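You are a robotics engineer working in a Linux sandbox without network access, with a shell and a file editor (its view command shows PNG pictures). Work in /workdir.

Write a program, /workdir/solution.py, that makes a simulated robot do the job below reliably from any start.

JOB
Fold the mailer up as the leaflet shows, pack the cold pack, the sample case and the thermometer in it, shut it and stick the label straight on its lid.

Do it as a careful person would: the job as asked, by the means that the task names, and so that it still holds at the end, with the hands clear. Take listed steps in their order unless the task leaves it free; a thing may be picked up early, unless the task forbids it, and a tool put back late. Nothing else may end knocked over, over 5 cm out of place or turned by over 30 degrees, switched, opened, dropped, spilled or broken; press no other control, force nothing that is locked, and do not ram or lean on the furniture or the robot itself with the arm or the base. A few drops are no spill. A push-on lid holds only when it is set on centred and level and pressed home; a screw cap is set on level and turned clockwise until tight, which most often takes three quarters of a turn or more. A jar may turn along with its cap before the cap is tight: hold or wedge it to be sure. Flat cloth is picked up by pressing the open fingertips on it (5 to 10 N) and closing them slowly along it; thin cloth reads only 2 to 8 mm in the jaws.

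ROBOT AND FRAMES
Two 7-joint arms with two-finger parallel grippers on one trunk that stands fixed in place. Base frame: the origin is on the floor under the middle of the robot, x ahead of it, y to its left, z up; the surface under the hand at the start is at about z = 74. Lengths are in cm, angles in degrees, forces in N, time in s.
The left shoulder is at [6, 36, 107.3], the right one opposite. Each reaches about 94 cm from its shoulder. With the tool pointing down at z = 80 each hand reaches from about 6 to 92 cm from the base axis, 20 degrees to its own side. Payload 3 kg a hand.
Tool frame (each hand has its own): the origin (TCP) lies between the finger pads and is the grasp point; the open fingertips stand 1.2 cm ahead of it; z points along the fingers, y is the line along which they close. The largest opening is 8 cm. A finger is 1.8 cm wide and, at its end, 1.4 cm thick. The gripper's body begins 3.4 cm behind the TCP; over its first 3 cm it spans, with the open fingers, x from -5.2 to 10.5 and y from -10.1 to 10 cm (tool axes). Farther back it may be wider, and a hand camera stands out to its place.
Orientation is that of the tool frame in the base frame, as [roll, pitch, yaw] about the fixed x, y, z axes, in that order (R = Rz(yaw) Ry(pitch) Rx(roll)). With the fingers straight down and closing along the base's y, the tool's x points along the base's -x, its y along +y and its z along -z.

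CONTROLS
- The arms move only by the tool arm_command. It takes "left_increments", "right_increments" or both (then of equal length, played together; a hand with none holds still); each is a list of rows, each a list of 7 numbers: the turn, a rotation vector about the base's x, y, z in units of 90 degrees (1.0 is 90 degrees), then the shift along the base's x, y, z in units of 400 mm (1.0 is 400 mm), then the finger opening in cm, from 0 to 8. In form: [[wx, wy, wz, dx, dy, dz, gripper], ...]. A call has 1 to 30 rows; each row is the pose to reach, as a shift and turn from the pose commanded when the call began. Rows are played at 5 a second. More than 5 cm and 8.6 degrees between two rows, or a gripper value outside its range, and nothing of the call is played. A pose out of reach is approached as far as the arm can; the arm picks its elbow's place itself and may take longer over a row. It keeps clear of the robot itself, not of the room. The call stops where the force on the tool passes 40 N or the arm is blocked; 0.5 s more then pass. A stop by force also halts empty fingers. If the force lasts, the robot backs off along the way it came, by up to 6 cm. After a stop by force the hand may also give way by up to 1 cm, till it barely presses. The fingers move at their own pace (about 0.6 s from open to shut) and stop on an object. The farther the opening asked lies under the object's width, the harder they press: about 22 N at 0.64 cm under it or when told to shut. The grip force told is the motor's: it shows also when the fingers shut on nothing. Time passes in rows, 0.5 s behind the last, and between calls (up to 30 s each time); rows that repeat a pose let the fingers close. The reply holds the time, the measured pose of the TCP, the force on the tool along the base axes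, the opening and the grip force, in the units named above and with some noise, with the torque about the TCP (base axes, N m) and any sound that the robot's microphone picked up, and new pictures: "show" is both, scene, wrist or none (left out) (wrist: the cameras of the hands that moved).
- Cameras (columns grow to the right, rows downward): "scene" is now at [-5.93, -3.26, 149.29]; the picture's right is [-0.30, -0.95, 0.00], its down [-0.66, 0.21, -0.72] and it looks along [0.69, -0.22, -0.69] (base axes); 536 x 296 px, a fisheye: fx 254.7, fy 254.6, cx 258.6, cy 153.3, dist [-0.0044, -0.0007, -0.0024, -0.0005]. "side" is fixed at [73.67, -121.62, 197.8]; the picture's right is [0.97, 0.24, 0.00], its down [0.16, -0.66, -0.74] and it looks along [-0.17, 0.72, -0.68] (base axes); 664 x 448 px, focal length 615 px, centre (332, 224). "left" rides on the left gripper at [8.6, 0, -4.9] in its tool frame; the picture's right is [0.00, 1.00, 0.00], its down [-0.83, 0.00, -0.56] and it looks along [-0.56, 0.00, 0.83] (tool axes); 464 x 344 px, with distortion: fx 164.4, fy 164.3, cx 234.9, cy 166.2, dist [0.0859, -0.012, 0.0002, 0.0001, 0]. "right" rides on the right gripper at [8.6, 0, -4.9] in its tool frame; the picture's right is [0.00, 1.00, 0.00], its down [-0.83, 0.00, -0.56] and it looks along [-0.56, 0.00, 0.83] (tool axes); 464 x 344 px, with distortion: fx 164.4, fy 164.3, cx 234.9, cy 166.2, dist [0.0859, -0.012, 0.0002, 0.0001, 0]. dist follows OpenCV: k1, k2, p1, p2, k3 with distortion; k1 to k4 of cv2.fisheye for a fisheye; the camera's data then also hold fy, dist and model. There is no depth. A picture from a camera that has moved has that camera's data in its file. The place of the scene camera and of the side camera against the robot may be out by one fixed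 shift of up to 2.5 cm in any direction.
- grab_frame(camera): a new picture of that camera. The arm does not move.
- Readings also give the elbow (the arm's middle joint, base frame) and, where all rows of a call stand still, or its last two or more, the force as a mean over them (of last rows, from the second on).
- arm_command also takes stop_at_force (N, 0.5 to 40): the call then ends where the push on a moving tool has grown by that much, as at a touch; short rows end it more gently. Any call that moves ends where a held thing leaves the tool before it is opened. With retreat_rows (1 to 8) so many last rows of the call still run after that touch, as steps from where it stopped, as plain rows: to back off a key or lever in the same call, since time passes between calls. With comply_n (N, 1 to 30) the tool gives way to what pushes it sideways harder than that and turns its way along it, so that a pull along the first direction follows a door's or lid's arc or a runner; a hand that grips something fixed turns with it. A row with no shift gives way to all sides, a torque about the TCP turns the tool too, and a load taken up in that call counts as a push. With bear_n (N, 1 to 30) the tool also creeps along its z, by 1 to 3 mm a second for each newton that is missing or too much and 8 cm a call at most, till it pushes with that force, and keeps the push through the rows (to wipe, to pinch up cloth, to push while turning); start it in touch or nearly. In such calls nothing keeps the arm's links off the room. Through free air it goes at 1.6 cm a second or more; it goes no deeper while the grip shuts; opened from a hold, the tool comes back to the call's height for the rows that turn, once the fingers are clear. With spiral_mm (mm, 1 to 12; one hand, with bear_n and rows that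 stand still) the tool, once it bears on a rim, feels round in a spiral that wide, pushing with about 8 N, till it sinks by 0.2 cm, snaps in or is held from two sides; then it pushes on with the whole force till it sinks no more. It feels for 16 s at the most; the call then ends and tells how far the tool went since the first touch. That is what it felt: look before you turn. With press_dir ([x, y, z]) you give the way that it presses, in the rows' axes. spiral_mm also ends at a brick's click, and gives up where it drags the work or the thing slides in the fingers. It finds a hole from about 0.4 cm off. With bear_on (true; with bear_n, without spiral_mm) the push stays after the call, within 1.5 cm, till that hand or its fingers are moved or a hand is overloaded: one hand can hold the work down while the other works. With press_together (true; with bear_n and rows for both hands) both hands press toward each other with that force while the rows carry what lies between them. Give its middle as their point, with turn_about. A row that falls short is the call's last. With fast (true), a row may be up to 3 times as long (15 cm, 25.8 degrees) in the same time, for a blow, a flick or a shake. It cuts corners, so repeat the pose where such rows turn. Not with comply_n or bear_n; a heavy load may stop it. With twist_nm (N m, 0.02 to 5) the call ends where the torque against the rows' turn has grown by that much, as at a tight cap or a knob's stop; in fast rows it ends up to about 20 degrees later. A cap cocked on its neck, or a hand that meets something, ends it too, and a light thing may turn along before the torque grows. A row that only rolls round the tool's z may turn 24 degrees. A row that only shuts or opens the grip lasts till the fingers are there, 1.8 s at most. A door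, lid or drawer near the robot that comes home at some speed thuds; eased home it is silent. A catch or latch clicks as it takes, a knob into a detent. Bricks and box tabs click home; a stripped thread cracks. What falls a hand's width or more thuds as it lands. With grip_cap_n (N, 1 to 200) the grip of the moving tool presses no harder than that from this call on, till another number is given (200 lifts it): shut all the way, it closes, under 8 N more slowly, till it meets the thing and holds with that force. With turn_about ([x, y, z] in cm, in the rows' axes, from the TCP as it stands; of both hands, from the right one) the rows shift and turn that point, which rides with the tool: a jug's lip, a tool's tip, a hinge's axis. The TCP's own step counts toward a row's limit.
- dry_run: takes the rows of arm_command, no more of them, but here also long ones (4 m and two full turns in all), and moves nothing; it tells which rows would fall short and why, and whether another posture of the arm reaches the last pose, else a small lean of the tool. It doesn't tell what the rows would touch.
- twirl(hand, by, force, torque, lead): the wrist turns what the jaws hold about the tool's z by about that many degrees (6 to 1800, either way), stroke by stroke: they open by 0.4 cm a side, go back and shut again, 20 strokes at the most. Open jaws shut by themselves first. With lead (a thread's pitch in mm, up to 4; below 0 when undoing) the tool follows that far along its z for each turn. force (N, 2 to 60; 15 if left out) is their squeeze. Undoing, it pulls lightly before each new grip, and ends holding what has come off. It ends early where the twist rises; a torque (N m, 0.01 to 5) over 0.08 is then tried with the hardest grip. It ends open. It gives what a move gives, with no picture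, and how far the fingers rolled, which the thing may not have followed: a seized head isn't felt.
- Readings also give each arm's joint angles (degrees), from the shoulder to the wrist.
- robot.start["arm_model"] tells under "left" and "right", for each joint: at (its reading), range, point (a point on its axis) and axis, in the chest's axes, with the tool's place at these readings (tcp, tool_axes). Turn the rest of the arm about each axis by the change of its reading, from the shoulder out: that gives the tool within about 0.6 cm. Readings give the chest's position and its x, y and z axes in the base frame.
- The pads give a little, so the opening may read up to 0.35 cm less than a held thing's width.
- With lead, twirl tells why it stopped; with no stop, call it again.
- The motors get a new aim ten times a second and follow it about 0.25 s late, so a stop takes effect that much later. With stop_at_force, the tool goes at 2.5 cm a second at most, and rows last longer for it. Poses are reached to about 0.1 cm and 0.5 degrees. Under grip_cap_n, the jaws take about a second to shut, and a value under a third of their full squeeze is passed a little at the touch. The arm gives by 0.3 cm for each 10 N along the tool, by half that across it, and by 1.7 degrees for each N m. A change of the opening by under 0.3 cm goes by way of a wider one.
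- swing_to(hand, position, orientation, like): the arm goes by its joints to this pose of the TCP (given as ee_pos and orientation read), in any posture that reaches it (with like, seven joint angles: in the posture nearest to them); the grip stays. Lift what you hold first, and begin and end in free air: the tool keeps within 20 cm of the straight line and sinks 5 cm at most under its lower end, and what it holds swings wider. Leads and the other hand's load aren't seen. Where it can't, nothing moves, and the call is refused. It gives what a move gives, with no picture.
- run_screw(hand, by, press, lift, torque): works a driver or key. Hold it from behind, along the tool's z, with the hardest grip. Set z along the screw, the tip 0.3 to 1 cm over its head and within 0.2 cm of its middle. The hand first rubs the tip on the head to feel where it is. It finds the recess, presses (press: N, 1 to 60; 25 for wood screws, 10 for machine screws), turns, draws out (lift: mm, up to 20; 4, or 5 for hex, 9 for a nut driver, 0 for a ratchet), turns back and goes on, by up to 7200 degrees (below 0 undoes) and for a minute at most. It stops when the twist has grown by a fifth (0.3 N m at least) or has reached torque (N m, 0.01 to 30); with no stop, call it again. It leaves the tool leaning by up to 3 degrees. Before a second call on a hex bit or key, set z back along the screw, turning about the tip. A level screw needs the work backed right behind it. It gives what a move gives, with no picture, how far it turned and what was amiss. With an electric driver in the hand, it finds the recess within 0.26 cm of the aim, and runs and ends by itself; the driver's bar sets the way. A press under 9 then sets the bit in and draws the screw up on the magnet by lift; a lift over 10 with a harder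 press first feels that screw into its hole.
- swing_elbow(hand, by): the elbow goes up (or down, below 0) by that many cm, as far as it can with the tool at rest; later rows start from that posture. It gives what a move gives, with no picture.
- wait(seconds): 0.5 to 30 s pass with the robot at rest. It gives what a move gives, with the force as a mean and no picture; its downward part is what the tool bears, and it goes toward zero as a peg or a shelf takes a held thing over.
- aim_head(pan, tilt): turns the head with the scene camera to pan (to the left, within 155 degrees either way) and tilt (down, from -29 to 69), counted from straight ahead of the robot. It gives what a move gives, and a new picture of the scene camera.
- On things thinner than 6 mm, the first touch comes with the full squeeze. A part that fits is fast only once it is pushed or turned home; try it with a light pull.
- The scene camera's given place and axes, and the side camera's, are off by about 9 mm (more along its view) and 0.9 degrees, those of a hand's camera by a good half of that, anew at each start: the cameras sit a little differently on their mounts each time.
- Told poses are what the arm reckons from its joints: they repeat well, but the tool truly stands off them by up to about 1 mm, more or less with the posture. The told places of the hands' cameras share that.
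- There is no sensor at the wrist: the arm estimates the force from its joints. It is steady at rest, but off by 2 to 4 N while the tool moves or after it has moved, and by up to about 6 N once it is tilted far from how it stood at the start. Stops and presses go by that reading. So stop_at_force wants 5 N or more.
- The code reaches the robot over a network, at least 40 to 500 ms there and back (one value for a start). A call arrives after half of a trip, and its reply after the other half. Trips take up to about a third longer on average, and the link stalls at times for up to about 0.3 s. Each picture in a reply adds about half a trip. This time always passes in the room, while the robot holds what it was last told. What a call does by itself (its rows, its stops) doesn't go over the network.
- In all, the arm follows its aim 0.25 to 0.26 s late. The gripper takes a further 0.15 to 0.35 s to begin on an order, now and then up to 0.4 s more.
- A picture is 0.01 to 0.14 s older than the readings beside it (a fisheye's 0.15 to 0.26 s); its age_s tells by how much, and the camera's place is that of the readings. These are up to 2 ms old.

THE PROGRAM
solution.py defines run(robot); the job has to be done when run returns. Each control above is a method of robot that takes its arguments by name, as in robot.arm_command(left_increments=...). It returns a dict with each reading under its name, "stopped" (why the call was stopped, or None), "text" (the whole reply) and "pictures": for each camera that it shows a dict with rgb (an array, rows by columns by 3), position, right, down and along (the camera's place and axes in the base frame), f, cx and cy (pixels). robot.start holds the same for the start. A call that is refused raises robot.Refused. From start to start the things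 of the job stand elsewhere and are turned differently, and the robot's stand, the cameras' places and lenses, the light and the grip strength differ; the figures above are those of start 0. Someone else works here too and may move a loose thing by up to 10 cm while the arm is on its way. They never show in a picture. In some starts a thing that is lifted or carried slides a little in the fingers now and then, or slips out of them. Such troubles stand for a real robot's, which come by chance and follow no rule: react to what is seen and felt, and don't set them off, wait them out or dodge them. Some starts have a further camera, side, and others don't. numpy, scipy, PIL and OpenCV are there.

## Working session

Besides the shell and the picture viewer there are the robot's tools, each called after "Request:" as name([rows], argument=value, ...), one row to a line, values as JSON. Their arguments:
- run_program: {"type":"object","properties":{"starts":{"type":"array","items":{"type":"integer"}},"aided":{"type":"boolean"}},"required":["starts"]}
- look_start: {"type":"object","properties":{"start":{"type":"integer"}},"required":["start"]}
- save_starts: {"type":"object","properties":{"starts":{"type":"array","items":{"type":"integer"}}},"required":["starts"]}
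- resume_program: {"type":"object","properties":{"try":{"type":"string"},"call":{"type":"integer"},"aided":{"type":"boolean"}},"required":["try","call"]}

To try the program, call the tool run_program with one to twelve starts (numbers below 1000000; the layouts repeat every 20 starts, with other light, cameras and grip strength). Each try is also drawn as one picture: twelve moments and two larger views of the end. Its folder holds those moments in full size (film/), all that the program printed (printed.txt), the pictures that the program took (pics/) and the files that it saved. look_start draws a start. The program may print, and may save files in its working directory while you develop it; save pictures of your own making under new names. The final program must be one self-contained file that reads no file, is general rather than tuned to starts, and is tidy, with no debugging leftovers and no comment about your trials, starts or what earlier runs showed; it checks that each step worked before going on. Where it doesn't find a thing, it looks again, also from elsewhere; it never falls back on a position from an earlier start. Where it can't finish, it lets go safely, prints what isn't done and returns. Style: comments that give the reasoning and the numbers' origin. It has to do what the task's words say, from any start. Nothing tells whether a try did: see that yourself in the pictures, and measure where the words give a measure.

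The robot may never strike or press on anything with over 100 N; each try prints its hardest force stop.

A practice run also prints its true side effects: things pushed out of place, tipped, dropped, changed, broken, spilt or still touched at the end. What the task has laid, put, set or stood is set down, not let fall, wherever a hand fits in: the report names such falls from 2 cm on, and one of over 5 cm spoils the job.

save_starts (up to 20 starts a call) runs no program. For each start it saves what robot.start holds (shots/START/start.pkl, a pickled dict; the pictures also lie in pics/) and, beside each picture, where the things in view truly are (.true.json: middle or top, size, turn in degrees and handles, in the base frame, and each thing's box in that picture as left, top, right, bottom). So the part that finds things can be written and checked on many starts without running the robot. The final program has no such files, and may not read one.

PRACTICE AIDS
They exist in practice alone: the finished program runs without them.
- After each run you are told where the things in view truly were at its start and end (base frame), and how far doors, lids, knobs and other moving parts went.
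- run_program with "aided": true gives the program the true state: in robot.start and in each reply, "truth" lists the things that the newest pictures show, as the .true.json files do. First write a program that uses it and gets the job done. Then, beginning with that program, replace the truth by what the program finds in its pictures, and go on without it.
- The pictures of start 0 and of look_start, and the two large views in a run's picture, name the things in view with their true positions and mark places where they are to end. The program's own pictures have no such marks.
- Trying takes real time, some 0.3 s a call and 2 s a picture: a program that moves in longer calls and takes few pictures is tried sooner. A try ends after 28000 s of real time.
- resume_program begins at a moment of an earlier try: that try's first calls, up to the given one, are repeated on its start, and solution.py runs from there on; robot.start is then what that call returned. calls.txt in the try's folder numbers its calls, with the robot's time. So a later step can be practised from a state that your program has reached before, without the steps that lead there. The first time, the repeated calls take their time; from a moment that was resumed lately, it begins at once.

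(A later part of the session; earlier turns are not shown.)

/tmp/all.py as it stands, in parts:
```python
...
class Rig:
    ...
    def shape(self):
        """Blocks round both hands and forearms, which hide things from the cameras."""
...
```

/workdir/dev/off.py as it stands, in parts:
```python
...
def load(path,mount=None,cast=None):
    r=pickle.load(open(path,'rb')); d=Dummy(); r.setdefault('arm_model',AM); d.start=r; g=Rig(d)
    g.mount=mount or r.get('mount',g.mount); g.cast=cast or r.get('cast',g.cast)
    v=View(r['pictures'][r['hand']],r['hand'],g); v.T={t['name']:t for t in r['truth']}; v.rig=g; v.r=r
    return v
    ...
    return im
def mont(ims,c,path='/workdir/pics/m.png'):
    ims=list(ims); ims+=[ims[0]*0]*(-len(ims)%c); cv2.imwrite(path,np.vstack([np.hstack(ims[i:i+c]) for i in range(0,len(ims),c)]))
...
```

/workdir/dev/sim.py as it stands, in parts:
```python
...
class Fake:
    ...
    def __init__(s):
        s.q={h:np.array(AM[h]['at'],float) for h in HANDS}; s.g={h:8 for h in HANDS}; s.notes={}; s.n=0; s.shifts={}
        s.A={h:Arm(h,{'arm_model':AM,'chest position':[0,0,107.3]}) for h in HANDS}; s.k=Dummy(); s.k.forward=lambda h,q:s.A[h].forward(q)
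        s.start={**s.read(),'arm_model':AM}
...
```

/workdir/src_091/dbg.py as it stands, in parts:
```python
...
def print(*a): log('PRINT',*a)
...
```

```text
start 106: the program ran to its end; ended at 992 s after 587 calls; force stops 0; side effects: none; picture: runs/091_start106/film.png
truly, at the start (base frame, cm): mailer middle [52.3, -3.5, 74.1], turned -109.0 degrees; cold pack middle [63.7, 27.9, 74.9], turned -93.0 degrees; mailer inside top [52.6, -3.6, 74.3], turned -109.0 degrees; sample case middle [43.5, 34.8, 75.0], turned -151.0 degrees; thermometer middle [54.0, 37.6, 74.8], turned -83.0 degrees; label middle [63.7, -34.1, 81.5], turned -110.0 degrees; mailer right lid wing middle [66.6, -20.6, 74.1], turned to 0.0 degrees (shut 90.0, open 0.0); label feeder middle [67.0, -35.3, 77.7], turned -110.0 degrees; mailer right back ear middle [57.0, -18.7, 74.1], turned to 0.0 degrees (shut 90.0, open 0.0); mailer lid middle [70.2, -9.6, 74.1], turned to -0.0 degrees (shut 90.0, open 0.0); mailer back wall middle [61.3, -6.6, 74.1], turned to -0.0 degrees (shut 90.0, open 0.0); mailer tuck flap middle [78.7, -12.5, 74.1], turned to -0.0 degrees (shut 90.0, open 0.0); mailer right outer wall middle [47.9, -16.3, 74.1], turned to 0.0 degrees (shut 90.0, open 0.0); mailer right wall top middle [46.8, -19.6, 74.1], turned to 0.0 degrees (shut 90.0, open 0.0); mailer left front ear middle [47.5, 11.7, 74.1], turned to -0.0 degrees (shut 90.0, open 0.0); mailer right inner wall middle [45.7, -22.8, 74.1], turned to 0.0 degrees (shut 90.0, open 0.0)
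truly, at the end (base frame, cm): mailer middle [47.7, -3.0, 74.1], turned -90.0 degrees; cold pack middle [48.1, -7.9, 75.2], turned 90.0 degrees; mailer inside top [48.1, -3.0, 74.3], turned -90.0 degrees; sample case middle [48.3, 1.7, 75.3], turned -91.0 degrees; thermometer middle [48.0, -3.0, 75.1], turned -90.0 degrees; label middle [47.4, -4.6, 80.4], turned -89.0 degrees; mailer right wall top middle [47.8, -13.1, 80.5], turned to 88.2 degrees (shut 90.0, open 0.0); mailer right outer wall middle [47.8, -13.4, 77.3], turned to 89.5 degrees (shut 90.0, open 0.0); mailer right front ear middle [43.9, -13.1, 77.4], turned to 89.5 degrees (shut 90.0, open 0.0); mailer right lid wing middle [48.1, -12.2, 77.9], turned to 90.2 degrees (shut 90.0, open 0.0); mailer right inner wall middle [47.8, -12.7, 77.4], turned to 91.2 degrees (shut 90.0, open 0.0); mailer right back ear middle [51.4, -13.0, 77.3], turned to 89.5 degrees (shut 90.0, open 0.0); label feeder middle [67.0, -35.3, 77.7], turned -110.0 degrees; mailer left wall top middle [47.6, 7.0, 80.5], turned to 85.0 degrees (shut 90.0, open 0.0); mailer left outer wall middle [47.6, 7.3, 77.3], turned to 89.6 degrees (shut 90.0, open 0.0); mailer left front ear middle [43.8, 6.9, 77.4], turned to 89.5 degrees (shut 90.0, open 0.0)
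truly, parts that move: mailer right lid wing turns from 90 (shut) to 0 (open) degrees: 0 at the start, 0 to 166.7 on the way, 90.2 at the end; mailer right back ear turns from 90 (shut) to 0 (open) degrees: 0 at the start, 0 to 163.1 on the way, 89.5 at the end; mailer lid turns from 90 (shut) to 0 (open) degrees: -0 at the start, -2 to 93.8 on the way, 93.8 at the end; mailer back wall turns from 90 (shut) to 0 (open) degrees: -0 at the start, -0 to 136.1 on the way, 88.3 at the end; mailer tuck flap turns from 90 (shut) to 0 (open) degrees: -0 at the start, -0 to 106.7 on the way, 85.3 at the end; mailer right outer wall turns from 90 (shut) to 0 (open) degrees: 0 at the start, -1 to 90.4 on the way, 89.5 at the end; mailer right wall top turns from 90 (shut) to 0 (open) degrees: 0 at the start, 0 to 98.4 on the way, 88.2 at the end; mailer left front ear turns from 90 (shut) to 0 (open) degrees: -0 at the start, -0 to 169.4 on the way, 89.5 at the end

start 107: the program ran to its end; ended at 1200 s after 689 calls; force stops 2, the hardest at 40 N; side effects: none; picture: runs/091_start107/film.png
truly, at the start (base frame, cm): mailer middle [33.6, -3.4, 74.1], turned -101.0 degrees; cold pack middle [55.7, 29.5, 74.9], turned 17.0 degrees; mailer inside top [34.0, -3.5, 74.3], turned -101.0 degrees; sample case middle [29.0, 49.3, 75.0], turned -103.0 degrees; thermometer middle [27.1, 37.9, 74.8], turned 59.0 degrees; label middle [35.1, -34.9, 81.5], turned -88.0 degrees; mailer lid middle [52.2, -7.0, 74.1], turned to -0.0 degrees (shut 90.0, open 0.0); mailer tuck flap middle [61.1, -8.7, 74.1], turned to -0.0 degrees (shut 90.0, open 0.0); mailer right lid wing middle [50.2, -18.4, 74.1], turned to 0.0 degrees (shut 90.0, open 0.0); mailer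 back wall middle [43.0, -5.3, 74.1], turned to -0.0 degrees (shut 90.0, open 0.0); mailer left lid wing middle [54.5, 4.3, 74.1], turned to 0.0 degrees (shut 90.0, open 0.0); mailer right back ear middle [40.5, -17.9, 74.1], turned to 0.0 degrees (shut 90.0, open 0.0); mailer left back ear middle [45.3, 7.4, 74.1], turned to 0.0 degrees (shut 90.0, open 0.0); mailer leaflet middle [79.6, 0.0, 87.3], turned -90.0 degrees; mailer left inner wall middle [37.5, 16.6, 74.1], turned to 0.0 degrees (shut 90.0, open 0.0); mailer right outer wall middle [31.1, -16.7, 74.1], turned to 0.0 degrees (shut 90.0, open 0.0)
truly, at the end (base frame, cm): mailer middle [47.7, -4.0, 74.1], turned -90.0 degrees; cold pack middle [47.7, -8.8, 75.2], turned -90.0 degrees; mailer inside top [48.1, -4.0, 74.3], turned -90.0 degrees; sample case middle [47.7, 0.7, 75.3], turned -89.0 degrees; thermometer middle [48.1, -4.1, 75.1], turned 92.0 degrees; label middle [47.1, -5.3, 80.4], turned -87.0 degrees; label feeder middle [38.6, -34.8, 77.7], turned -88.0 degrees; mailer right wall top middle [47.7, -14.1, 80.5], turned to 87.4 degrees (shut 90.0, open 0.0); mailer right outer wall middle [47.7, -14.4, 77.3], turned to 89.5 degrees (shut 90.0, open 0.0); mailer right lid wing middle [48.0, -13.3, 77.9], turned to 89.1 degrees (shut 90.0, open 0.0); mailer right front ear middle [43.9, -14.1, 77.4], turned to 89.7 degrees (shut 90.0, open 0.0); mailer right inner wall middle [47.7, -13.7, 77.4], turned to 92.0 degrees (shut 90.0, open 0.0); mailer right back ear middle [51.3, -14.0, 77.2], turned to 89.6 degrees (shut 90.0, open 0.0); mailer left wall top middle [47.6, 6.0, 80.5], turned to 84.7 degrees (shut 90.0, open 0.0); mailer lid middle [48.0, -4.0, 80.2], turned to 93.4 degrees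 (shut 90.0, open 0.0); mailer left outer wall middle [47.6, 6.3, 77.3], turned to 89.6 degrees (shut 90.0, open 0.0)
truly, parts that move: mailer lid turns from 90 (shut) to 0 (open) degrees: -0 at the start, -1.4 to 93.4 on the way, 93.4 at the end; mailer tuck flap turns from 90 (shut) to 0 (open) degrees: -0 at the start, -0 to 105.4 on the way, 85.8 at the end; mailer right lid wing turns from 90 (shut) to 0 (open) degrees: 0 at the start, 0 to 160.4 on the way, 89.1 at the end; mailer back wall turns from 90 (shut) to 0 (open) degrees: -0 at the start, -0 to 136 on the way, 88.7 at the end; mailer left lid wing turns from 90 (shut) to 0 (open) degrees: 0 at the start, 0 to 167.8 on the way, 90.3 at the end; mailer right back ear turns from 90 (shut) to 0 (open) degrees: 0 at the start, 0 to 165.3 on the way, 89.6 at the end; mailer left back ear turns from 90 (shut) to 0 (open) degrees: 0 at the start, 0 to 168.6 on the way, 89.6 at the end; mailer left inner wall turns from 90 (shut) to 0 (open) degrees: 0 at the start, 0 to 110.4 on the way, 94.6 at the end
A try to pack the sample case failed: the fingers met nothing.

start 109: the program ran to its end; ended at 1036 s after 610 calls; force stops 2, the hardest at 40 N; side effects: none; picture: runs/091_start109/film.png
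truly, at the start (base frame, cm): mailer middle [51.7, -2.7, 74.1], turned -85.0 degrees; cold pack middle [73.6, 22.5, 74.9], turned -68.0 degrees; mailer inside top [52.1, -2.6, 74.3], turned -85.0 degrees; sample case middle [61.6, 32.1, 75.0], turned -71.0 degrees; thermometer middle [43.3, 40.1, 74.8], turned -149.0 degrees; label middle [49.9, -40.9, 81.5], turned -92.0 degrees; mailer right wall top middle [53.2, -19.6, 74.1], turned to 0.0 degrees (shut 90.0, open 0.0); mailer right outer wall middle [52.9, -16.1, 74.1], turned to 0.0 degrees (shut 90.0, open 0.0); mailer right inner wall middle [53.5, -23.0, 74.1], turned to 0.0 degrees (shut 90.0, open 0.0); mailer right front ear middle [43.4, -16.3, 74.1], turned to -0.0 degrees (shut 90.0, open 0.0); mailer right back ear middle [62.2, -14.7, 74.1], turned to 0.0 degrees (shut 90.0, open 0.0); mailer left inner wall middle [49.9, 17.7, 74.1], turned to 0.0 degrees (shut 90.0, open 0.0); mailer left wall top middle [50.2, 14.3, 74.1], turned to 0.0 degrees (shut 90.0, open 0.0); label feeder middle [53.5, -41.1, 77.7], turned -92.0 degrees; mailer front wall middle [42.2, -3.5, 74.1], turned to 0.0 degrees (shut 90.0, open 0.0); mailer back wall middle [61.2, -1.8, 74.1], turned to -0.0 degrees (shut 90.0, open 0.0)
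truly, at the end (base frame, cm): mailer middle [47.8, -3.3, 74.1], turned -89.0 degrees; cold pack middle [48.1, -8.2, 75.2], turned -92.0 degrees; mailer inside top [48.2, -3.3, 74.3], turned -89.0 degrees; sample case middle [48.0, 1.1, 75.3], turned -90.0 degrees; thermometer middle [48.6, -3.5, 75.1], turned -88.0 degrees; label middle [47.8, -4.8, 80.4], turned -88.0 degrees; label feeder middle [53.4, -41.1, 77.7], turned -92.0 degrees; mailer right wall top middle [48.0, -13.3, 80.5], turned to 88.4 degrees (shut 90.0, open 0.0); mailer right outer wall middle [48.0, -13.6, 77.3], turned to 89.5 degrees (shut 90.0, open 0.0); mailer right front ear middle [44.2, -13.4, 77.4], turned to 89.5 degrees (shut 90.0, open 0.0); mailer right lid wing middle [48.3, -12.5, 77.9], turned to 89.1 degrees (shut 90.0, open 0.0); mailer right inner wall middle [48.0, -12.9, 77.4], turned to 91.0 degrees (shut 90.0, open 0.0); mailer right back ear middle [51.7, -13.2, 77.3], turned to 89.5 degrees (shut 90.0, open 0.0); mailer left wall top middle [47.6, 6.8, 80.5], turned to 80.5 degrees (shut 90.0, open 0.0); mailer left outer wall middle [47.6, 7.1, 77.3], turned to 89.6 degrees (shut 90.0, open 0.0); mailer left front ear middle [43.8, 6.7, 77.4], turned to 89.5 degrees (shut 90.0, open 0.0)
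truly, parts that move: mailer right wall top turns from 90 (shut) to 0 (open) degrees: 0 at the start, 0 to 97.6 on the way, 88.4 at the end; mailer right outer wall turns from 90 (shut) to 0 (open) degrees: 0 at the start, -0.7 to 90.4 on the way, 89.5 at the end; mailer right inner wall turns from 90 (shut) to 0 (open) degrees: 0 at the start, 0 to 110.7 on the way, 91 at the end; mailer right front ear turns from 90 (shut) to 0 (open) degrees: -0 at the start, -0 to 171.9 on the way, 89.5 at the end; mailer right back ear turns from 90 (shut) to 0 (open) degrees: 0 at the start, 0 to 162.9 on the way, 89.5 at the end; mailer left inner wall turns from 90 (shut) to 0 (open) degrees: 0 at the start, 0 to 114.5 on the way, 98.8 at the end; mailer left wall top turns from 90 (shut) to 0 (open) degrees: 0 at the start, 0 to 83.7 on the way, 80.5 at the end; mailer front wall turns from 90 (shut) to 0 (open) degrees: 0 at the start, -19.8 to 121.5 on the way, 84.4 at the end

start 110: the program ran to its end; ended at 1093 s after 642 calls; force stops 2, the hardest at 41 N; side effects: none; picture: runs/091_start110/film.png
truly, at the start (base frame, cm): mailer middle [38.2, -2.8, 74.1], turned -74.0 degrees; cold pack middle [55.1, 36.8, 74.9], turned 100.0 degrees; mailer inside top [38.6, -2.7, 74.3], turned -74.0 degrees; sample case middle [37.5, 39.7, 75.0], turned 101.0 degrees; thermometer middle [56.4, 26.3, 74.8], turned -95.0 degrees; label middle [48.1, -35.0, 81.5], turned -103.0 degrees; mailer right lid wing middle [59.7, -8.7, 74.1], turned to 0.0 degrees (shut 90.0, open 0.0); mailer right back ear middle [50.8, -12.6, 74.1], turned to 0.0 degrees (shut 90.0, open 0.0); label feeder middle [51.6, -35.8, 77.7], turned -103.0 degrees; mailer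 right inner wall middle [43.8, -22.4, 74.1], turned to 0.0 degrees (shut 90.0, open 0.0); mailer leaflet middle [84.9, -2.0, 87.3], turned -91.0 degrees; mailer right wall top middle [42.9, -19.1, 74.1], turned to 0.0 degrees (shut 90.0, open 0.0); mailer right outer wall middle [41.9, -15.8, 74.1], turned to 0.0 degrees (shut 90.0, open 0.0); mailer lid middle [56.4, 2.4, 74.1], turned to -0.0 degrees (shut 90.0, open 0.0); mailer tuck flap middle [65.1, 4.8, 74.1], turned to -0.0 degrees (shut 90.0, open 0.0); mailer back wall middle [47.4, -0.2, 74.1], turned to -0.0 degrees (shut 90.0, open 0.0)
truly, at the end (base frame, cm): mailer middle [48.2, -2.9, 74.1], turned -90.0 degrees; mailer inside top [48.6, -2.9, 74.3], turned -90.0 degrees; thermometer middle [48.9, -2.8, 75.1], turned 90.0 degrees; label middle [47.8, -4.4, 80.4], turned -90.0 degrees; label feeder middle [51.6, -35.8, 77.7], turned -103.0 degrees; mailer right wall top middle [48.2, -12.9, 80.5], turned to 89.7 degrees (shut 90.0, open 0.0); mailer right outer wall middle [48.2, -13.3, 77.3], turned to 89.5 degrees (shut 90.0, open 0.0); mailer right front ear middle [44.4, -12.9, 77.4], turned to 89.5 degrees (shut 90.0, open 0.0); mailer right lid wing middle [48.5, -12.1, 77.9], turned to 89.1 degrees (shut 90.0, open 0.0); mailer right inner wall middle [48.2, -12.6, 77.4], turned to 89.6 degrees (shut 90.0, open 0.0); mailer right back ear middle [51.8, -12.9, 77.3], turned to 89.5 degrees (shut 90.0, open 0.0); mailer left wall top middle [48.2, 7.1, 80.5], turned to 85.6 degrees (shut 90.0, open 0.0); mailer left outer wall middle [48.2, 7.4, 77.3], turned to 89.5 degrees (shut 90.0, open 0.0); mailer left front ear middle [44.3, 7.1, 77.4], turned to 89.5 degrees (shut 90.0, open 0.0);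 mailer left lid wing middle [48.5, 6.3, 77.9], turned to 89.1 degrees (shut 90.0, open 0.0); mailer left inner wall middle [48.2, 6.7, 77.4], turned to 93.7 degrees (shut 90.0, open 0.0)
truly, parts that move: mailer right lid wing turns from 90 (shut) to 0 (open) degrees: 0 at the start, 0 to 165.4 on the way, 89.1 at the end; mailer right back ear turns from 90 (shut) to 0 (open) degrees: 0 at the start, 0 to 163.6 on the way, 89.5 at the end; mailer right inner wall turns from 90 (shut) to 0 (open) degrees: 0 at the start, 0 to 108.1 on the way, 89.6 at the end; mailer right wall top turns from 90 (shut) to 0 (open) degrees: 0 at the start, 0 to 98.8 on the way, 89.7 at the end; mailer right outer wall turns from 90 (shut) to 0 (open) degrees: 0 at the start, -0.7 to 90.5 on the way, 89.5 at the end; mailer lid turns from 90 (shut) to 0 (open) degrees: -0 at the start, -1.4 to 94 on the way, 94 at the end; mailer tuck flap turns from 90 (shut) to 0 (open) degrees: -0 at the start, -0 to 107 on the way, 85.1 at the end; mailer back wall turns from 90 (shut) to 0 (open) degrees: -0 at the start, -0 to 136.1 on the way, 88.1 at the end
A try to pack the cold pack failed: the cold pack is not in the fingers.

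start 111: the program ran to its end; ended at 1197 s after 591 calls; force stops 0; side effects: none; picture: runs/091_start111/film.png
truly, at the start (base frame, cm): mailer middle [38.5, 5.9, 74.1], turned -60.0 degrees; cold pack middle [44.0, 33.1, 74.9], turned 166.0 degrees; mailer inside top [38.8, 6.1, 74.3], turned -60.0 degrees; sample case middle [34.6, 38.7, 75.0], turned -167.0 degrees; thermometer middle [25.6, 40.4, 74.8], turned -44.0 degrees; label middle [31.8, -35.0, 81.5], turned -129.0 degrees; mailer right back ear middle [53.0, -0.6, 74.1], turned to 0.0 degrees (shut 90.0, open 0.0); mailer right lid wing middle [60.7, 5.4, 74.1], turned to 0.0 degrees (shut 90.0, open 0.0); mailer back wall middle [46.8, 10.7, 74.1], turned to -0.0 degrees (shut 90.0, open 0.0); mailer right outer wall middle [45.2, -5.8, 74.1], turned to 0.0 degrees (shut 90.0, open 0.0); mailer right wall top middle [46.9, -8.8, 74.1], turned to 0.0 degrees (shut 90.0, open 0.0); mailer lid middle [54.9, 15.3, 74.1], turned to -0.0 degrees (shut 90.0, open 0.0); mailer right inner wall middle [48.6, -11.8, 74.1], turned to 0.0 degrees (shut 90.0, open 0.0); mailer leaflet middle [79.6, 0.0, 87.3], turned -90.0 degrees; mailer tuck flap middle [62.7, 19.8, 74.1], turned to -0.0 degrees (shut 90.0, open 0.0); mailer right front ear middle [36.7, -9.9, 74.1], turned to -0.0 degrees (shut 90.0, open 0.0)
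truly, at the end (base frame, cm): mailer middle [47.7, -3.3, 74.1], turned -90.0 degrees; cold pack middle [47.6, -8.0, 75.2], turned -89.0 degrees; mailer inside top [48.1, -3.3, 74.3], turned -90.0 degrees; sample case middle [47.8, 1.3, 75.3], turned 91.0 degrees; label middle [47.6, -4.9, 80.4], turned -91.0 degrees; mailer right wall top middle [47.7, -13.3, 80.5], turned to 87.8 degrees (shut 90.0, open 0.0); label feeder middle [34.6, -37.2, 77.7], turned -129.0 degrees; mailer right outer wall middle [47.7, -13.6, 77.3], turned to 89.5 degrees (shut 90.0, open 0.0); mailer right lid wing middle [47.9, -12.5, 77.9], turned to 89.1 degrees (shut 90.0, open 0.0); mailer right front ear middle [43.9, -13.3, 77.4], turned to 89.5 degrees (shut 90.0, open 0.0); mailer right inner wall middle [47.7, -12.9, 77.4], turned to 91.6 degrees (shut 90.0, open 0.0); mailer right back ear middle [51.3, -13.3, 77.2], turned to 89.6 degrees (shut 90.0, open 0.0); mailer left wall top middle [47.7, 6.7, 80.5], turned to 85.3 degrees (shut 90.0, open 0.0); mailer left outer wall middle [47.7, 7.1, 77.3], turned to 89.6 degrees (shut 90.0, open 0.0); mailer left front ear middle [43.9, 6.7, 77.4], turned to 89.5 degrees (shut 90.0, open 0.0); mailer left lid wing middle [47.9, 5.9, 77.9], turned to 89.4 degrees (shut 90.0, open 0.0)
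truly, parts that move: mailer right back ear turns from 90 (shut) to 0 (open) degrees: 0 at the start, 0 to 163.4 on the way, 89.6 at the end; mailer right lid wing turns from 90 (shut) to 0 (open) degrees: 0 at the start, 0 to 165.6 on the way, 89.1 at the end; mailer back wall turns from 90 (shut) to 0 (open) degrees: -0 at the start, -0 to 136 on the way, 89.4 at the end; mailer right outer wall turns from 90 (shut) to 0 (open) degrees: 0 at the start, -0.7 to 90.4 on the way, 89.5 at the end; mailer right wall top turns from 90 (shut) to 0 (open) degrees: 0 at the start, 0 to 99 on the way, 87.8 at the end; mailer lid turns from 90 (shut) to 0 (open) degrees: -0 at the start, -1.3 to 92.7 on the way, 92.7 at the end; mailer right inner wall turns from 90 (shut) to 0 (open) degrees: 0 at the start, -0.1 to 112.8 on the way, 91.6 at the end; mailer tuck flap turns from 90 (shut) to 0 (open) degrees: -0 at the start, -0.5 to 106.8 on the way, 86.6 at the end

start 112: the program ran to its end; ended at 1151 s after 606 calls; force stops 0; side effects: none; picture: runs/091_start112/film.png
truly, at the start (base frame, cm): mailer middle [39.2, 4.1, 74.1], turned -113.0 degrees; cold pack middle [48.1, 34.2, 74.9], turned 38.0 degrees; mailer inside top [39.6, 3.9, 74.3], turned -113.0 degrees; sample case middle [38.7, 44.4, 75.0], turned 85.0 degrees; thermometer middle [49.7, 47.3, 74.8], turned 38.0 degrees; label middle [61.5, -30.8, 81.5], turned -80.0 degrees; mailer left inner wall middle [47.3, 22.9, 74.1], turned to 0.0 degrees (shut 90.0, open 0.0); mailer left wall top middle [45.9, 19.7, 74.1], turned to 0.0 degrees (shut 90.0, open 0.0); mailer back wall middle [48.0, 0.3, 74.1], turned to -0.0 degrees (shut 90.0, open 0.0); mailer lid middle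 [56.7, -3.4, 74.1], turned to -0.0 degrees (shut 90.0, open 0.0); mailer right back ear middle [42.9, -11.4, 74.1], turned to 0.0 degrees (shut 90.0, open 0.0); mailer left front ear middle [35.6, 19.6, 74.1], turned to -0.0 degrees (shut 90.0, open 0.0); mailer right lid wing middle [52.2, -14.0, 74.1], turned to 0.0 degrees (shut 90.0, open 0.0); mailer left outer wall middle [44.6, 16.5, 74.1], turned to 0.0 degrees (shut 90.0, open 0.0); mailer right outer wall middle [33.9, -8.3, 74.1], turned to 0.0 degrees (shut 90.0, open 0.0); mailer left back ear middle [53.0, 12.2, 74.1], turned to 0.0 degrees (shut 90.0, open 0.0)
truly, at the end (base frame, cm): mailer middle [47.4, -3.3, 74.1], turned -90.0 degrees; cold pack middle [47.3, -8.2, 75.2], turned 90.0 degrees; mailer inside top [47.8, -3.3, 74.3], turned -90.0 degrees; sample case middle [47.4, 1.4, 75.3], turned -90.0 degrees; thermometer middle [47.5, -3.4, 75.1], turned 92.0 degrees; label middle [47.1, -4.9, 80.4], turned -89.0 degrees; mailer right wall top middle [47.5, -13.4, 80.5], turned to 87.9 degrees (shut 90.0, open 0.0); mailer right outer wall middle [47.5, -13.7, 77.3], turned to 89.5 degrees (shut 90.0, open 0.0); mailer right lid wing middle [47.7, -12.6, 77.9], turned to 89.1 degrees (shut 90.0, open 0.0); mailer right front ear middle [43.6, -13.4, 77.4], turned to 89.5 degrees (shut 90.0, open 0.0); label feeder middle [65.0, -30.2, 77.7], turned -80.0 degrees; mailer right inner wall middle [47.5, -13.0, 77.4], turned to 91.4 degrees (shut 90.0, open 0.0); mailer right back ear middle [51.1, -13.3, 77.2], turned to 89.6 degrees (shut 90.0, open 0.0); mailer left wall top middle [47.3, 6.7, 80.5], turned to 85.1 degrees (shut 90.0, open 0.0); mailer left outer wall middle [47.3, 7.0, 77.3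], turned to 89.6 degrees (shut 90.0, open 0.0); mailer left front ear middle [43.5, 6.6, 77.4], turned to 89.5 degrees (shut 90.0, open 0.0)
truly, parts that move: mailer left inner wall turns from 90 (shut) to 0 (open) degrees: 0 at the start, 0 to 111.5 on the way, 94.2 at the end; mailer left wall top turns from 90 (shut) to 0 (open) degrees: 0 at the start, 0 to 98.1 on the way, 85.1 at the end; mailer back wall turns from 90 (shut) to 0 (open) degrees: -0 at the start, -0 to 135.7 on the way, 88.8 at the end; mailer lid turns from 90 (shut) to 0 (open) degrees: -0 at the start, -2.1 to 93.3 on the way, 93.3 at the end; mailer right back ear turns from 90 (shut) to 0 (open) degrees: 0 at the start, 0 to 164 on the way, 89.6 at the end; mailer left front ear turns from 90 (shut) to 0 (open) degrees: -0 at the start, -0 to 169.4 on the way, 89.5 at the end; mailer right lid wing turns from 90 (shut) to 0 (open) degrees: 0 at the start, 0 to 165.7 on the way, 89.1 at the end; mailer left outer wall turns from 90 (shut) to 0 (open) degrees: 0 at the start, -0.8 to 93.7 on the way, 89.6 at the end

start 114: the program ran to its end; ended at 1149 s after 630 calls; force stops 0; side effects: none; picture: runs/091_start114/film.png
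truly, at the start (base frame, cm): mailer middle [47.9, 1.3, 74.1], turned -91.0 degrees; cold pack middle [53.4, 35.4, 74.9], turned -168.0 degrees; mailer inside top [48.3, 1.3, 74.3], turned -91.0 degrees; sample case middle [60.3, 22.5, 75.0], turned -105.0 degrees; thermometer middle [62.5, 43.3, 74.8], turned 110.0 degrees; label middle [47.3, -37.3, 81.5], turned -74.0 degrees; mailer right outer wall middle [47.5, -12.2, 74.1], turned to 0.0 degrees (shut 90.0, open 0.0); mailer right wall top middle [47.4, -15.7, 74.1], turned to 0.0 degrees (shut 90.0, open 0.0); mailer right back ear middle [57.0, -11.8, 74.1], turned to 0.0 degrees (shut 90.0, open 0.0); mailer right inner wall middle [47.4, -19.1, 74.1], turned to 0.0 degrees (shut 90.0, open 0.0); mailer right front ear middle [38.1, -11.3, 74.1], turned to -0.0 degrees (shut 90.0, open 0.0); mailer back wall middle [57.4, 1.0, 74.1], turned to -0.0 degrees (shut 90.0, open 0.0); mailer right lid wing middle [66.7, -10.8, 74.1], turned to 0.0 degrees (shut 90.0, open 0.0); mailer front wall middle [38.4, 1.5, 74.1], turned to 0.0 degrees (shut 90.0, open 0.0); label feeder middle [50.7, -36.3, 77.7], turned -74.0 degrees; mailer lid middle [66.8, 0.8, 74.1], turned to -0.0 degrees (shut 90.0, open 0.0)
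truly, at the end (base frame, cm): mailer middle [47.8, -3.0, 74.1], turned -89.0 degrees; cold pack middle [48.0, -7.7, 75.2], turned -89.0 degrees; mailer inside top [48.2, -3.0, 74.3], turned -89.0 degrees; sample case middle [48.2, 1.8, 75.3], turned 91.0 degrees; thermometer middle [48.1, -2.9, 75.1], turned 91.0 degrees; label middle [47.3, -4.6, 80.4], turned -89.0 degrees; label feeder middle [50.7, -36.3, 77.7], turned -74.0 degrees; mailer right wall top middle [47.9, -13.1, 80.5], turned to 89.0 degrees (shut 90.0, open 0.0); mailer right outer wall middle [47.9, -13.4, 77.3], turned to 89.5 degrees (shut 90.0, open 0.0); mailer right front ear middle [44.1, -13.1, 77.4], turned to 89.5 degrees (shut 90.0, open 0.0); mailer right lid wing middle [48.2, -12.2, 77.9], turned to 90.5 degrees (shut 90.0, open 0.0); mailer right inner wall middle [47.9, -12.7, 77.4], turned to 90.3 degrees (shut 90.0, open 0.0); mailer right back ear middle [51.5, -13.0, 77.2], turned to 89.6 degrees (shut 90.0, open 0.0); mailer left wall top middle [47.6, 7.0, 80.5], turned to 84.8 degrees (shut 90.0, open 0.0); mailer left outer wall middle [47.6, 7.3, 77.3], turned to 89.6 degrees (shut 90.0, open 0.0); mailer left front ear middle [43.8, 6.9, 77.4], turned to 89.5 degrees (shut 90.0, open 0.0)
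truly, parts that move: mailer right outer wall turns from 90 (shut) to 0 (open) degrees: 0 at the start, -0.8 to 90.6 on the way, 89.5 at the end; mailer right wall top turns from 90 (shut) to 0 (open) degrees: 0 at the start, -0.1 to 98.3 on the way, 89 at the end; mailer right back ear turns from 90 (shut) to 0 (open) degrees: 0 at the start, 0 to 164.6 on the way, 89.6 at the end; mailer right inner wall turns from 90 (shut) to 0 (open) degrees: 0 at the start, -0.1 to 110.6 on the way, 90.3 at the end; mailer right front ear turns from 90 (shut) to 0 (open) degrees: -0 at the start, -0 to 171.8 on the way, 89.5 at the end; mailer back wall turns from 90 (shut) to 0 (open) degrees: -0 at the start, -0 to 136.1 on the way, 88.7 at the end; mailer right lid wing turns from 90 (shut) to 0 (open) degrees: 0 at the start, 0 to 166.8 on the way, 90.5 at the end; mailer front wall turns from 90 (shut) to 0 (open) degrees: 0 at the start, -20.9 to 121.2 on the way, 84.8 at the end
A try to pack the cold pack failed: the cold pack is not in the fingers.

start 116: the program ran to its end; ended at 1192 s after 615 calls; force stops 0; side effects: none; picture: runs/091_start116/film.png
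truly, at the start (base frame, cm): mailer middle [37.5, -0.7, 74.1], turned -99.0 degrees; cold pack middle [47.4, 38.6, 74.9], turned 95.0 degrees; mailer inside top [37.9, -0.8, 74.3], turned -99.0 degrees; sample case middle [30.0, 33.9, 75.0], turned 149.0 degrees; thermometer middle [27.8, 22.0, 74.8], turned 90.0 degrees; label middle [32.4, -32.3, 81.5], turned -129.0 degrees; mailer right lid wing middle [54.6, -15.1, 74.1], turned to 0.0 degrees (shut 90.0, open 0.0); mailer right back ear middle [44.9, -14.9, 74.1], turned to 0.0 degrees (shut 90.0, open 0.0); mailer lid middle [56.3, -3.6, 74.1], turned to -0.0 degrees (shut 90.0, open 0.0); mailer tuck flap middle [65.2, -5.0, 74.1], turned to -0.0 degrees (shut 90.0, open 0.0); mailer back wall middle [47.0, -2.2, 74.1], turned to -0.0 degrees (shut 90.0, open 0.0); mailer right outer wall middle [35.5, -14.0, 74.1], turned to 0.0 degrees (shut 90.0, open 0.0); mailer leaflet middle [79.7, -0.3, 87.3], turned -91.0 degrees; mailer right wall top middle [34.9, -17.5, 74.1], turned to 0.0 degrees (shut 90.0, open 0.0); mailer right inner wall middle [34.4, -20.9, 74.1], turned to 0.0 degrees (shut 90.0, open 0.0); mailer left lid wing middle [58.2, 7.8, 74.1], turned to 0.0 degrees (shut 90.0, open 0.0)
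truly, at the end (base frame, cm): mailer middle [47.5, -3.1, 74.1], turned -90.0 degrees; cold pack middle [47.6, -8.0, 75.2], turned 90.0 degrees; mailer inside top [47.9, -3.1, 74.3], turned -90.0 degrees; sample case middle [47.6, 1.5, 75.3], turned 90.0 degrees; thermometer middle [47.6, -3.2, 75.1], turned 90.0 degrees; label middle [47.6, -4.7, 80.4], turned -91.0 degrees; label feeder middle [35.2, -34.6, 77.7], turned -129.0 degrees; mailer right wall top middle [47.5, -13.2, 80.5], turned to 87.6 degrees (shut 90.0, open 0.0); mailer right outer wall middle [47.5, -13.5, 77.3], turned to 89.5 degrees (shut 90.0, open 0.0); mailer right lid wing middle [47.7, -12.3, 77.9], turned to 90.0 degrees (shut 90.0, open 0.0); mailer right front ear middle [43.7, -13.1, 77.4], turned to 89.5 degrees (shut 90.0, open 0.0); mailer right inner wall middle [47.5, -12.8, 77.4], turned to 91.7 degrees (shut 90.0, open 0.0); mailer right back ear middle [51.1, -13.1, 77.2], turned to 89.6 degrees (shut 90.0, open 0.0); mailer left wall top middle [47.5, 6.9, 80.5], turned to 84.1 degrees (shut 90.0, open 0.0); mailer left outer wall middle [47.5, 7.2, 77.3], turned to 89.6 degrees (shut 90.0, open 0.0); mailer left front ear middle [43.7, 6.9, 77.4], turned to 89.5 degrees (shut 90.0, open 0.0)
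truly, parts that move: mailer right lid wing turns from 90 (shut) to 0 (open) degrees: 0 at the start, 0 to 166 on the way, 90 at the end; mailer right back ear turns from 90 (shut) to 0 (open) degrees: 0 at the start, 0 to 163.3 on the way, 89.6 at the end; mailer lid turns from 90 (shut) to 0 (open) degrees: -0 at the start, -1.3 to 93.1 on the way, 93.1 at the end; mailer tuck flap turns from 90 (shut) to 0 (open) degrees: -0 at the start, -0.8 to 106.5 on the way, 86.1 at the end; mailer back wall turns from 90 (shut) to 0 (open) degrees: -0 at the start, -0 to 136.2 on the way, 89 at the end; mailer right outer wall turns from 90 (shut) to 0 (open) degrees: 0 at the start, -0.8 to 90.5 on the way, 89.5 at the end; mailer right wall top turns from 90 (shut) to 0 (open) degrees: 0 at the start, 0 to 97.8 on the way, 87.6 at the end; mailer right inner wall turns from 90 (shut) to 0 (open) degrees: 0 at the start, 0 to 109.1 on the way, 91.7 at the end

start 119: the program ran to its end; ended at 1213 s after 648 calls; force stops 1, the hardest at 40 N; side effects: none; picture: runs/091_start119/film.png
truly, at the start (base frame, cm): mailer middle [49.8, 7.0, 74.1], turned -84.0 degrees; cold pack middle [70.9, 37.6, 74.9], turned -28.0 degrees; mailer inside top [50.2, 7.0, 74.3], turned -84.0 degrees; sample case middle [59.8, 30.5, 75.0], turned 37.0 degrees; thermometer middle [44.7, 43.9, 74.8], turned -53.0 degrees; label middle [62.3, -24.2, 81.5], turned -95.0 degrees; mailer left inner wall middle [47.8, 27.3, 74.1], turned to 0.0 degrees (shut 90.0, open 0.0); mailer left wall top middle [48.2, 23.9, 74.1], turned to 0.0 degrees (shut 90.0, open 0.0); mailer left outer wall middle [48.5, 20.4, 74.1], turned to 0.0 degrees (shut 90.0, open 0.0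); mailer left front ear middle [39.2, 18.8, 74.1], turned to -0.0 degrees (shut 90.0, open 0.0); label feeder middle [65.9, -24.5, 77.7], turned -95.0 degrees; mailer right back ear middle [60.5, -4.9, 74.1], turned to 0.0 degrees (shut 90.0, open 0.0); mailer left back ear middle [57.9, 20.7, 74.1], turned to 0.0 degrees (shut 90.0, open 0.0); mailer right lid wing middle [69.9, -2.7, 74.1], turned to 0.0 degrees (shut 90.0, open 0.0); mailer right wall top middle [51.5, -9.9, 74.1], turned to 0.0 degrees (shut 90.0, open 0.0); mailer right inner wall middle [51.8, -13.4, 74.1], turned to 0.0 degrees (shut 90.0, open 0.0)
truly, at the end (base frame, cm): mailer middle [47.5, -2.4, 74.1], turned -90.0 degrees; mailer inside top [47.9, -2.4, 74.3], turned -90.0 degrees; label middle [47.0, -3.9, 80.4], turned -89.0 degrees; mailer right wall top middle [47.5, -12.4, 80.5], turned to 89.8 degrees (shut 90.0, open 0.0); mailer right outer wall middle [47.5, -12.7, 77.3], turned to 89.5 degrees (shut 90.0, open 0.0); mailer right lid wing middle [47.8, -11.6, 77.9], turned to 89.1 degrees (shut 90.0, open 0.0); mailer right front ear middle [43.7, -12.4, 77.4], turned to 89.5 degrees (shut 90.0, open 0.0); mailer right inner wall middle [47.5, -12.0, 77.4], turned to 89.5 degrees (shut 90.0, open 0.0); mailer right back ear middle [51.1, -12.4, 77.2], turned to 89.6 degrees (shut 90.0, open 0.0); label feeder middle [65.9, -24.5, 77.7], turned -95.0 degrees; mailer left wall top middle [47.5, 7.7, 80.5], turned to 84.9 degrees (shut 90.0, open 0.0); mailer left outer wall middle [47.5, 8.0, 77.3], turned to 89.6 degrees (shut 90.0, open 0.0); mailer left front ear middle [43.7, 7.6, 77.4], turned to 89.5 degrees (shut 90.0, open 0.0); mailer left lid wing middle [47.8, 6.9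, 77.9], turned to 89.1 degrees (shut 90.0, open 0.0); mailer left inner wall middle [47.5, 7.3, 77.4], turned to 94.4 degrees (shut 90.0, open 0.0); mailer left back ear middle [51.1, 7.6, 77.2], turned to 89.6 degrees (shut 90.0, open 0.0)
truly, parts that move: mailer left inner wall turns from 90 (shut) to 0 (open) degrees: 0 at the start, 0 to 110.6 on the way, 94.4 at the end; mailer left wall top turns from 90 (shut) to 0 (open) degrees: 0 at the start, 0 to 98.1 on the way, 84.9 at the end; mailer left outer wall turns from 90 (shut) to 0 (open) degrees: 0 at the start, -0.9 to 93.5 on the way, 89.6 at the end; mailer left front ear turns from 90 (shut) to 0 (open) degrees: -0 at the start, -0 to 168.7 on the way, 89.5 at the end; mailer right back ear turns from 90 (shut) to 0 (open) degrees: 0 at the start, 0 to 163.5 on the way, 89.6 at the end; mailer left back ear turns from 90 (shut) to 0 (open) degrees: 0 at the start, 0 to 170 on the way, 89.6 at the end; mailer right lid wing turns from 90 (shut) to 0 (open) degrees: 0 at the start, 0 to 164.2 on the way, 89.1 at the end; mailer right wall top turns from 90 (shut) to 0 (open) degrees: 0 at the start, -0.2 to 98.7 on the way, 89.8 at the end
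A try to pack the cold pack failed: the cold pack is not in the fingers.
```

```bash
cd /workdir; for d in runs/091_*; do echo "## $d"; cut -c1-200 $d/printed.txt | head -12; done
```

```text
## runs/091_start100
A try to pack the cold pack failed: the cold pack is not in the fingers.
## runs/091_start103
A try to pack the cold pack failed: the cold pack is not in the fingers.
## runs/091_start104
A try to pack the sample case failed: the fingers met nothing.
A try to lay the label on failed: the arm stopped: stopped in row 4 (right hand): the force on the tool passed its limit at 40 N (the readings are from after the stop); the commanded pose is now the m
## runs/091_start106
## runs/091_start107
A try to pack the sample case failed: the fingers met nothing.
## runs/091_start109
## runs/091_start110
A try to pack the cold pack failed: the cold pack is not in the fingers.
## runs/091_start111
## runs/091_start112
## runs/091_start114
A try to pack the cold pack failed: the cold pack is not in the fingers.
## runs/091_start116
## runs/091_start119
A try to pack the cold pack failed: the cold pack is not in the fingers.
```

```bash
cd /workdir; ls runs/091_start119/pics | grep png | tail -42 | tr '\n' ' '; ls runs/091_start119 runs/091_start119/film; head -5 runs/091_start119/calls.txt; for d in runs/091_*; do echo "## $d"; grep -n -iE "limit|blocked|left the tool|thud" $d/calls.txt | cut -c1-200; done
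```

```text
495_left.png 496_right.png 498_left.png 501_left.png 506_right.png 508_right.png 509_right.png 512_right.png 520_left.png 521_right.png 523_left.png 526_left.png 538_left.png 543_right.png 545_right.png 546_right.png 548_right.png 556_left.png 558_left.png 559_right.png 561_right.png 565_right.png 575_right.png 576_right.png 587_right.png 592_right.png 596_left.png 598_left.png 602_left.png 611_left.png 612_left.png 617_left.png 620_right.png 622_right.png 641_left.png 642_left.png 646_right.png 656_left.png 676_left.png 678_left.png 701_left.png 703_left.png runs/091_start119:
calls.txt
film
film.png
pics
printed.txt
solution.py

runs/091_start119/film:
00_0s.png
01_36s.png
02_91s.png
03_133s.png
04_189s.png
05_270s.png
06_420s.png
07_582s.png
08_721s.png
09_849s.png
10_1046s.png
11_1213s.png
1 1.1 s arm_command
2 2.2 s swing_to
3 4.0 s arm_command
4 5.5 s swing_to
5 7.5 s arm_command
## runs/091_start100
## runs/091_start103
## runs/091_start104
## runs/091_start106
## runs/091_start107
## runs/091_start109
## runs/091_start110
## runs/091_start111
## runs/091_start112
## runs/091_start114
## runs/091_start116
## runs/091_start119
```

View /workdir/runs/091_start119/film.png

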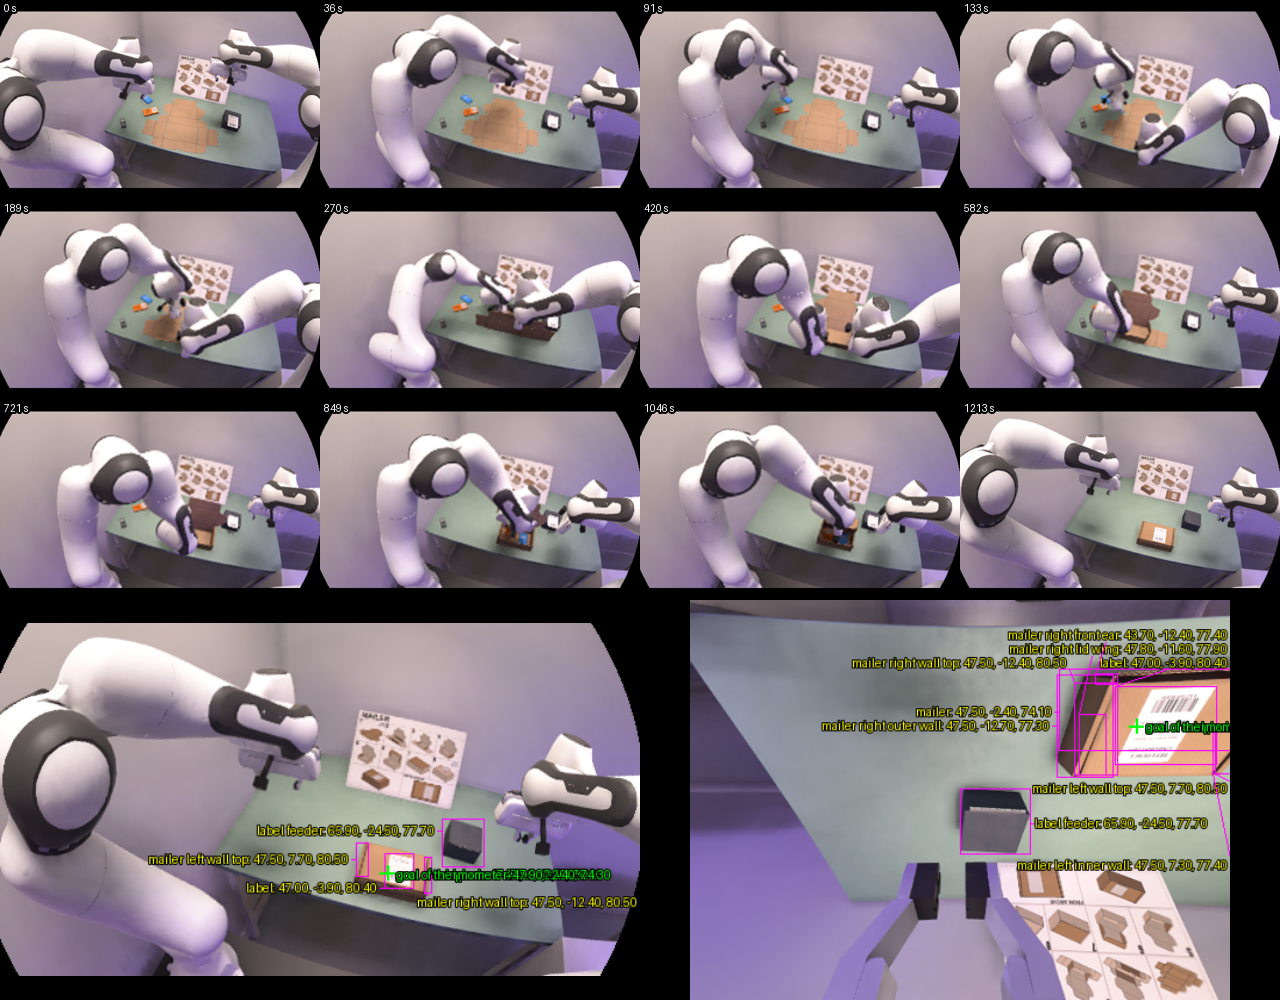

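```bash
cd /workdir; cat > dev/ends.py <<'E'
import sys,glob,json,cv2,numpy as np
tiles=[]
for d in sorted(glob.glob(f'/workdir/runs/{sys.argv[1]}_*')):
    fs=sorted(glob.glob(d+'/pics/*_left.png'),key=lambda f:int(f.split('/')[-1].split('_')[0]))
    def cam(f):
        j=json.load(open(f[:-4]+'.json')); return np.array(j['position']),np.array(j['along'])
    ins=[f for f in fs if abs(cam(f)[0][2]-109.3)<1.6 and abs(cam(f)[0][1]+2)<8 and abs(cam(f)[1][0]-.21)<.04 and abs(cam(f)[1][1])<.1]
    row=[]
    for f,w in ((ins[-1] if ins else fs[0],75),(fs[-1],90)):
        im=cv2.imread(f); h,W=im.shape[:2]; w=int(w*W/464); c=im[max(0,h//2-int(w*.8)):h//2+int(w*.7),W//2-w:W//2+w]
        row.append(cv2.resize(np.clip(c*(130/c.mean()),0,255).astype('u1'),(220,165),interpolation=cv2.INTER_CUBIC))
    t=np.hstack(row); cv2.putText(t,d.split('start')[-1],(3,16),0,.55,(0,0,255),2); tiles.append(t)
tiles+=[tiles[0]*0]*(-len(tiles)%3)
cv2.imwrite('/workdir/pics/m.png',np.vstack([np.hstack(tiles[i:i+3]) for i in range(0,len(tiles),3)]))
E
python3 dev/ends.py 091
```

```text
(no output)
```

View /workdir/pics/m.png

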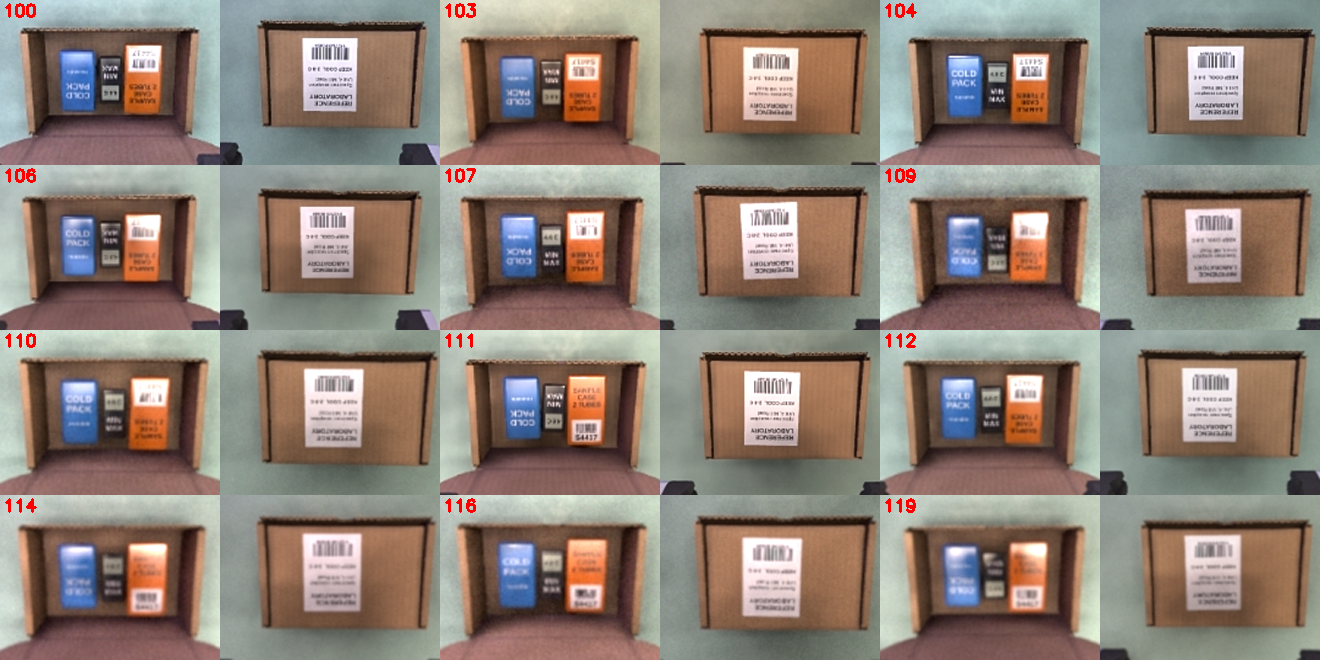

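```bash
cd /workdir; cp solution.py solution_091.py; cd runs/091_start104; ls pics | grep png | tail -22 | tr '\n' ' '; python3 - <<'E'
import glob,json
for f in sorted(glob.glob('pics/*_right.json'))[-6:]:
    j=json.load(open(f)); print(f,j['position'])
E
cat /workdir/dev/mont.py
```

```text
494_right.png 498_right.png 508_right.png 509_right.png 520_right.png 525_right.png 528_left.png 530_left.png 535_left.png 544_left.png 545_left.png 550_left.png 553_right.png 555_right.png 573_left.png 574_left.png 578_right.png 592_left.png 612_left.png 614_left.png 638_left.png 640_left.png pics/509_right.json [39.84, -26.66, 101.64]
pics/520_right.json [39.88, -26.66, 101.56]
pics/525_right.json [39.85, -26.7, 101.58]
pics/553_right.json [39.77, -26.49, 101.63]
pics/555_right.json [39.78, -26.51, 101.62]
pics/578_right.json [55.55, -37.74, 105.42]
import sys
from PIL import Image
def mont(files,out,cols=3,scale=1.0,rot=0):
    ims=[Image.open(f).convert('RGB') for f in files]
    ims=[i.rotate(rot).resize((int(i.width*scale),int(i.height*scale)),Image.LANCZOS) for i in ims]
    w=max(i.width for i in ims);h=max(i.height for i in ims)
    W=Image.new('RGB',(w*min(cols,len(ims)),h*((len(ims)+cols-1)//cols)))
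    for k,i in enumerate(ims): W.paste(i,((k%cols)*w,(k//cols)*h))
    W.save(out)
if __name__=='__main__':
    mont(sys.argv[5:],sys.argv[1],int(sys.argv[2]),float(sys.argv[3]),int(sys.argv[4]))
```

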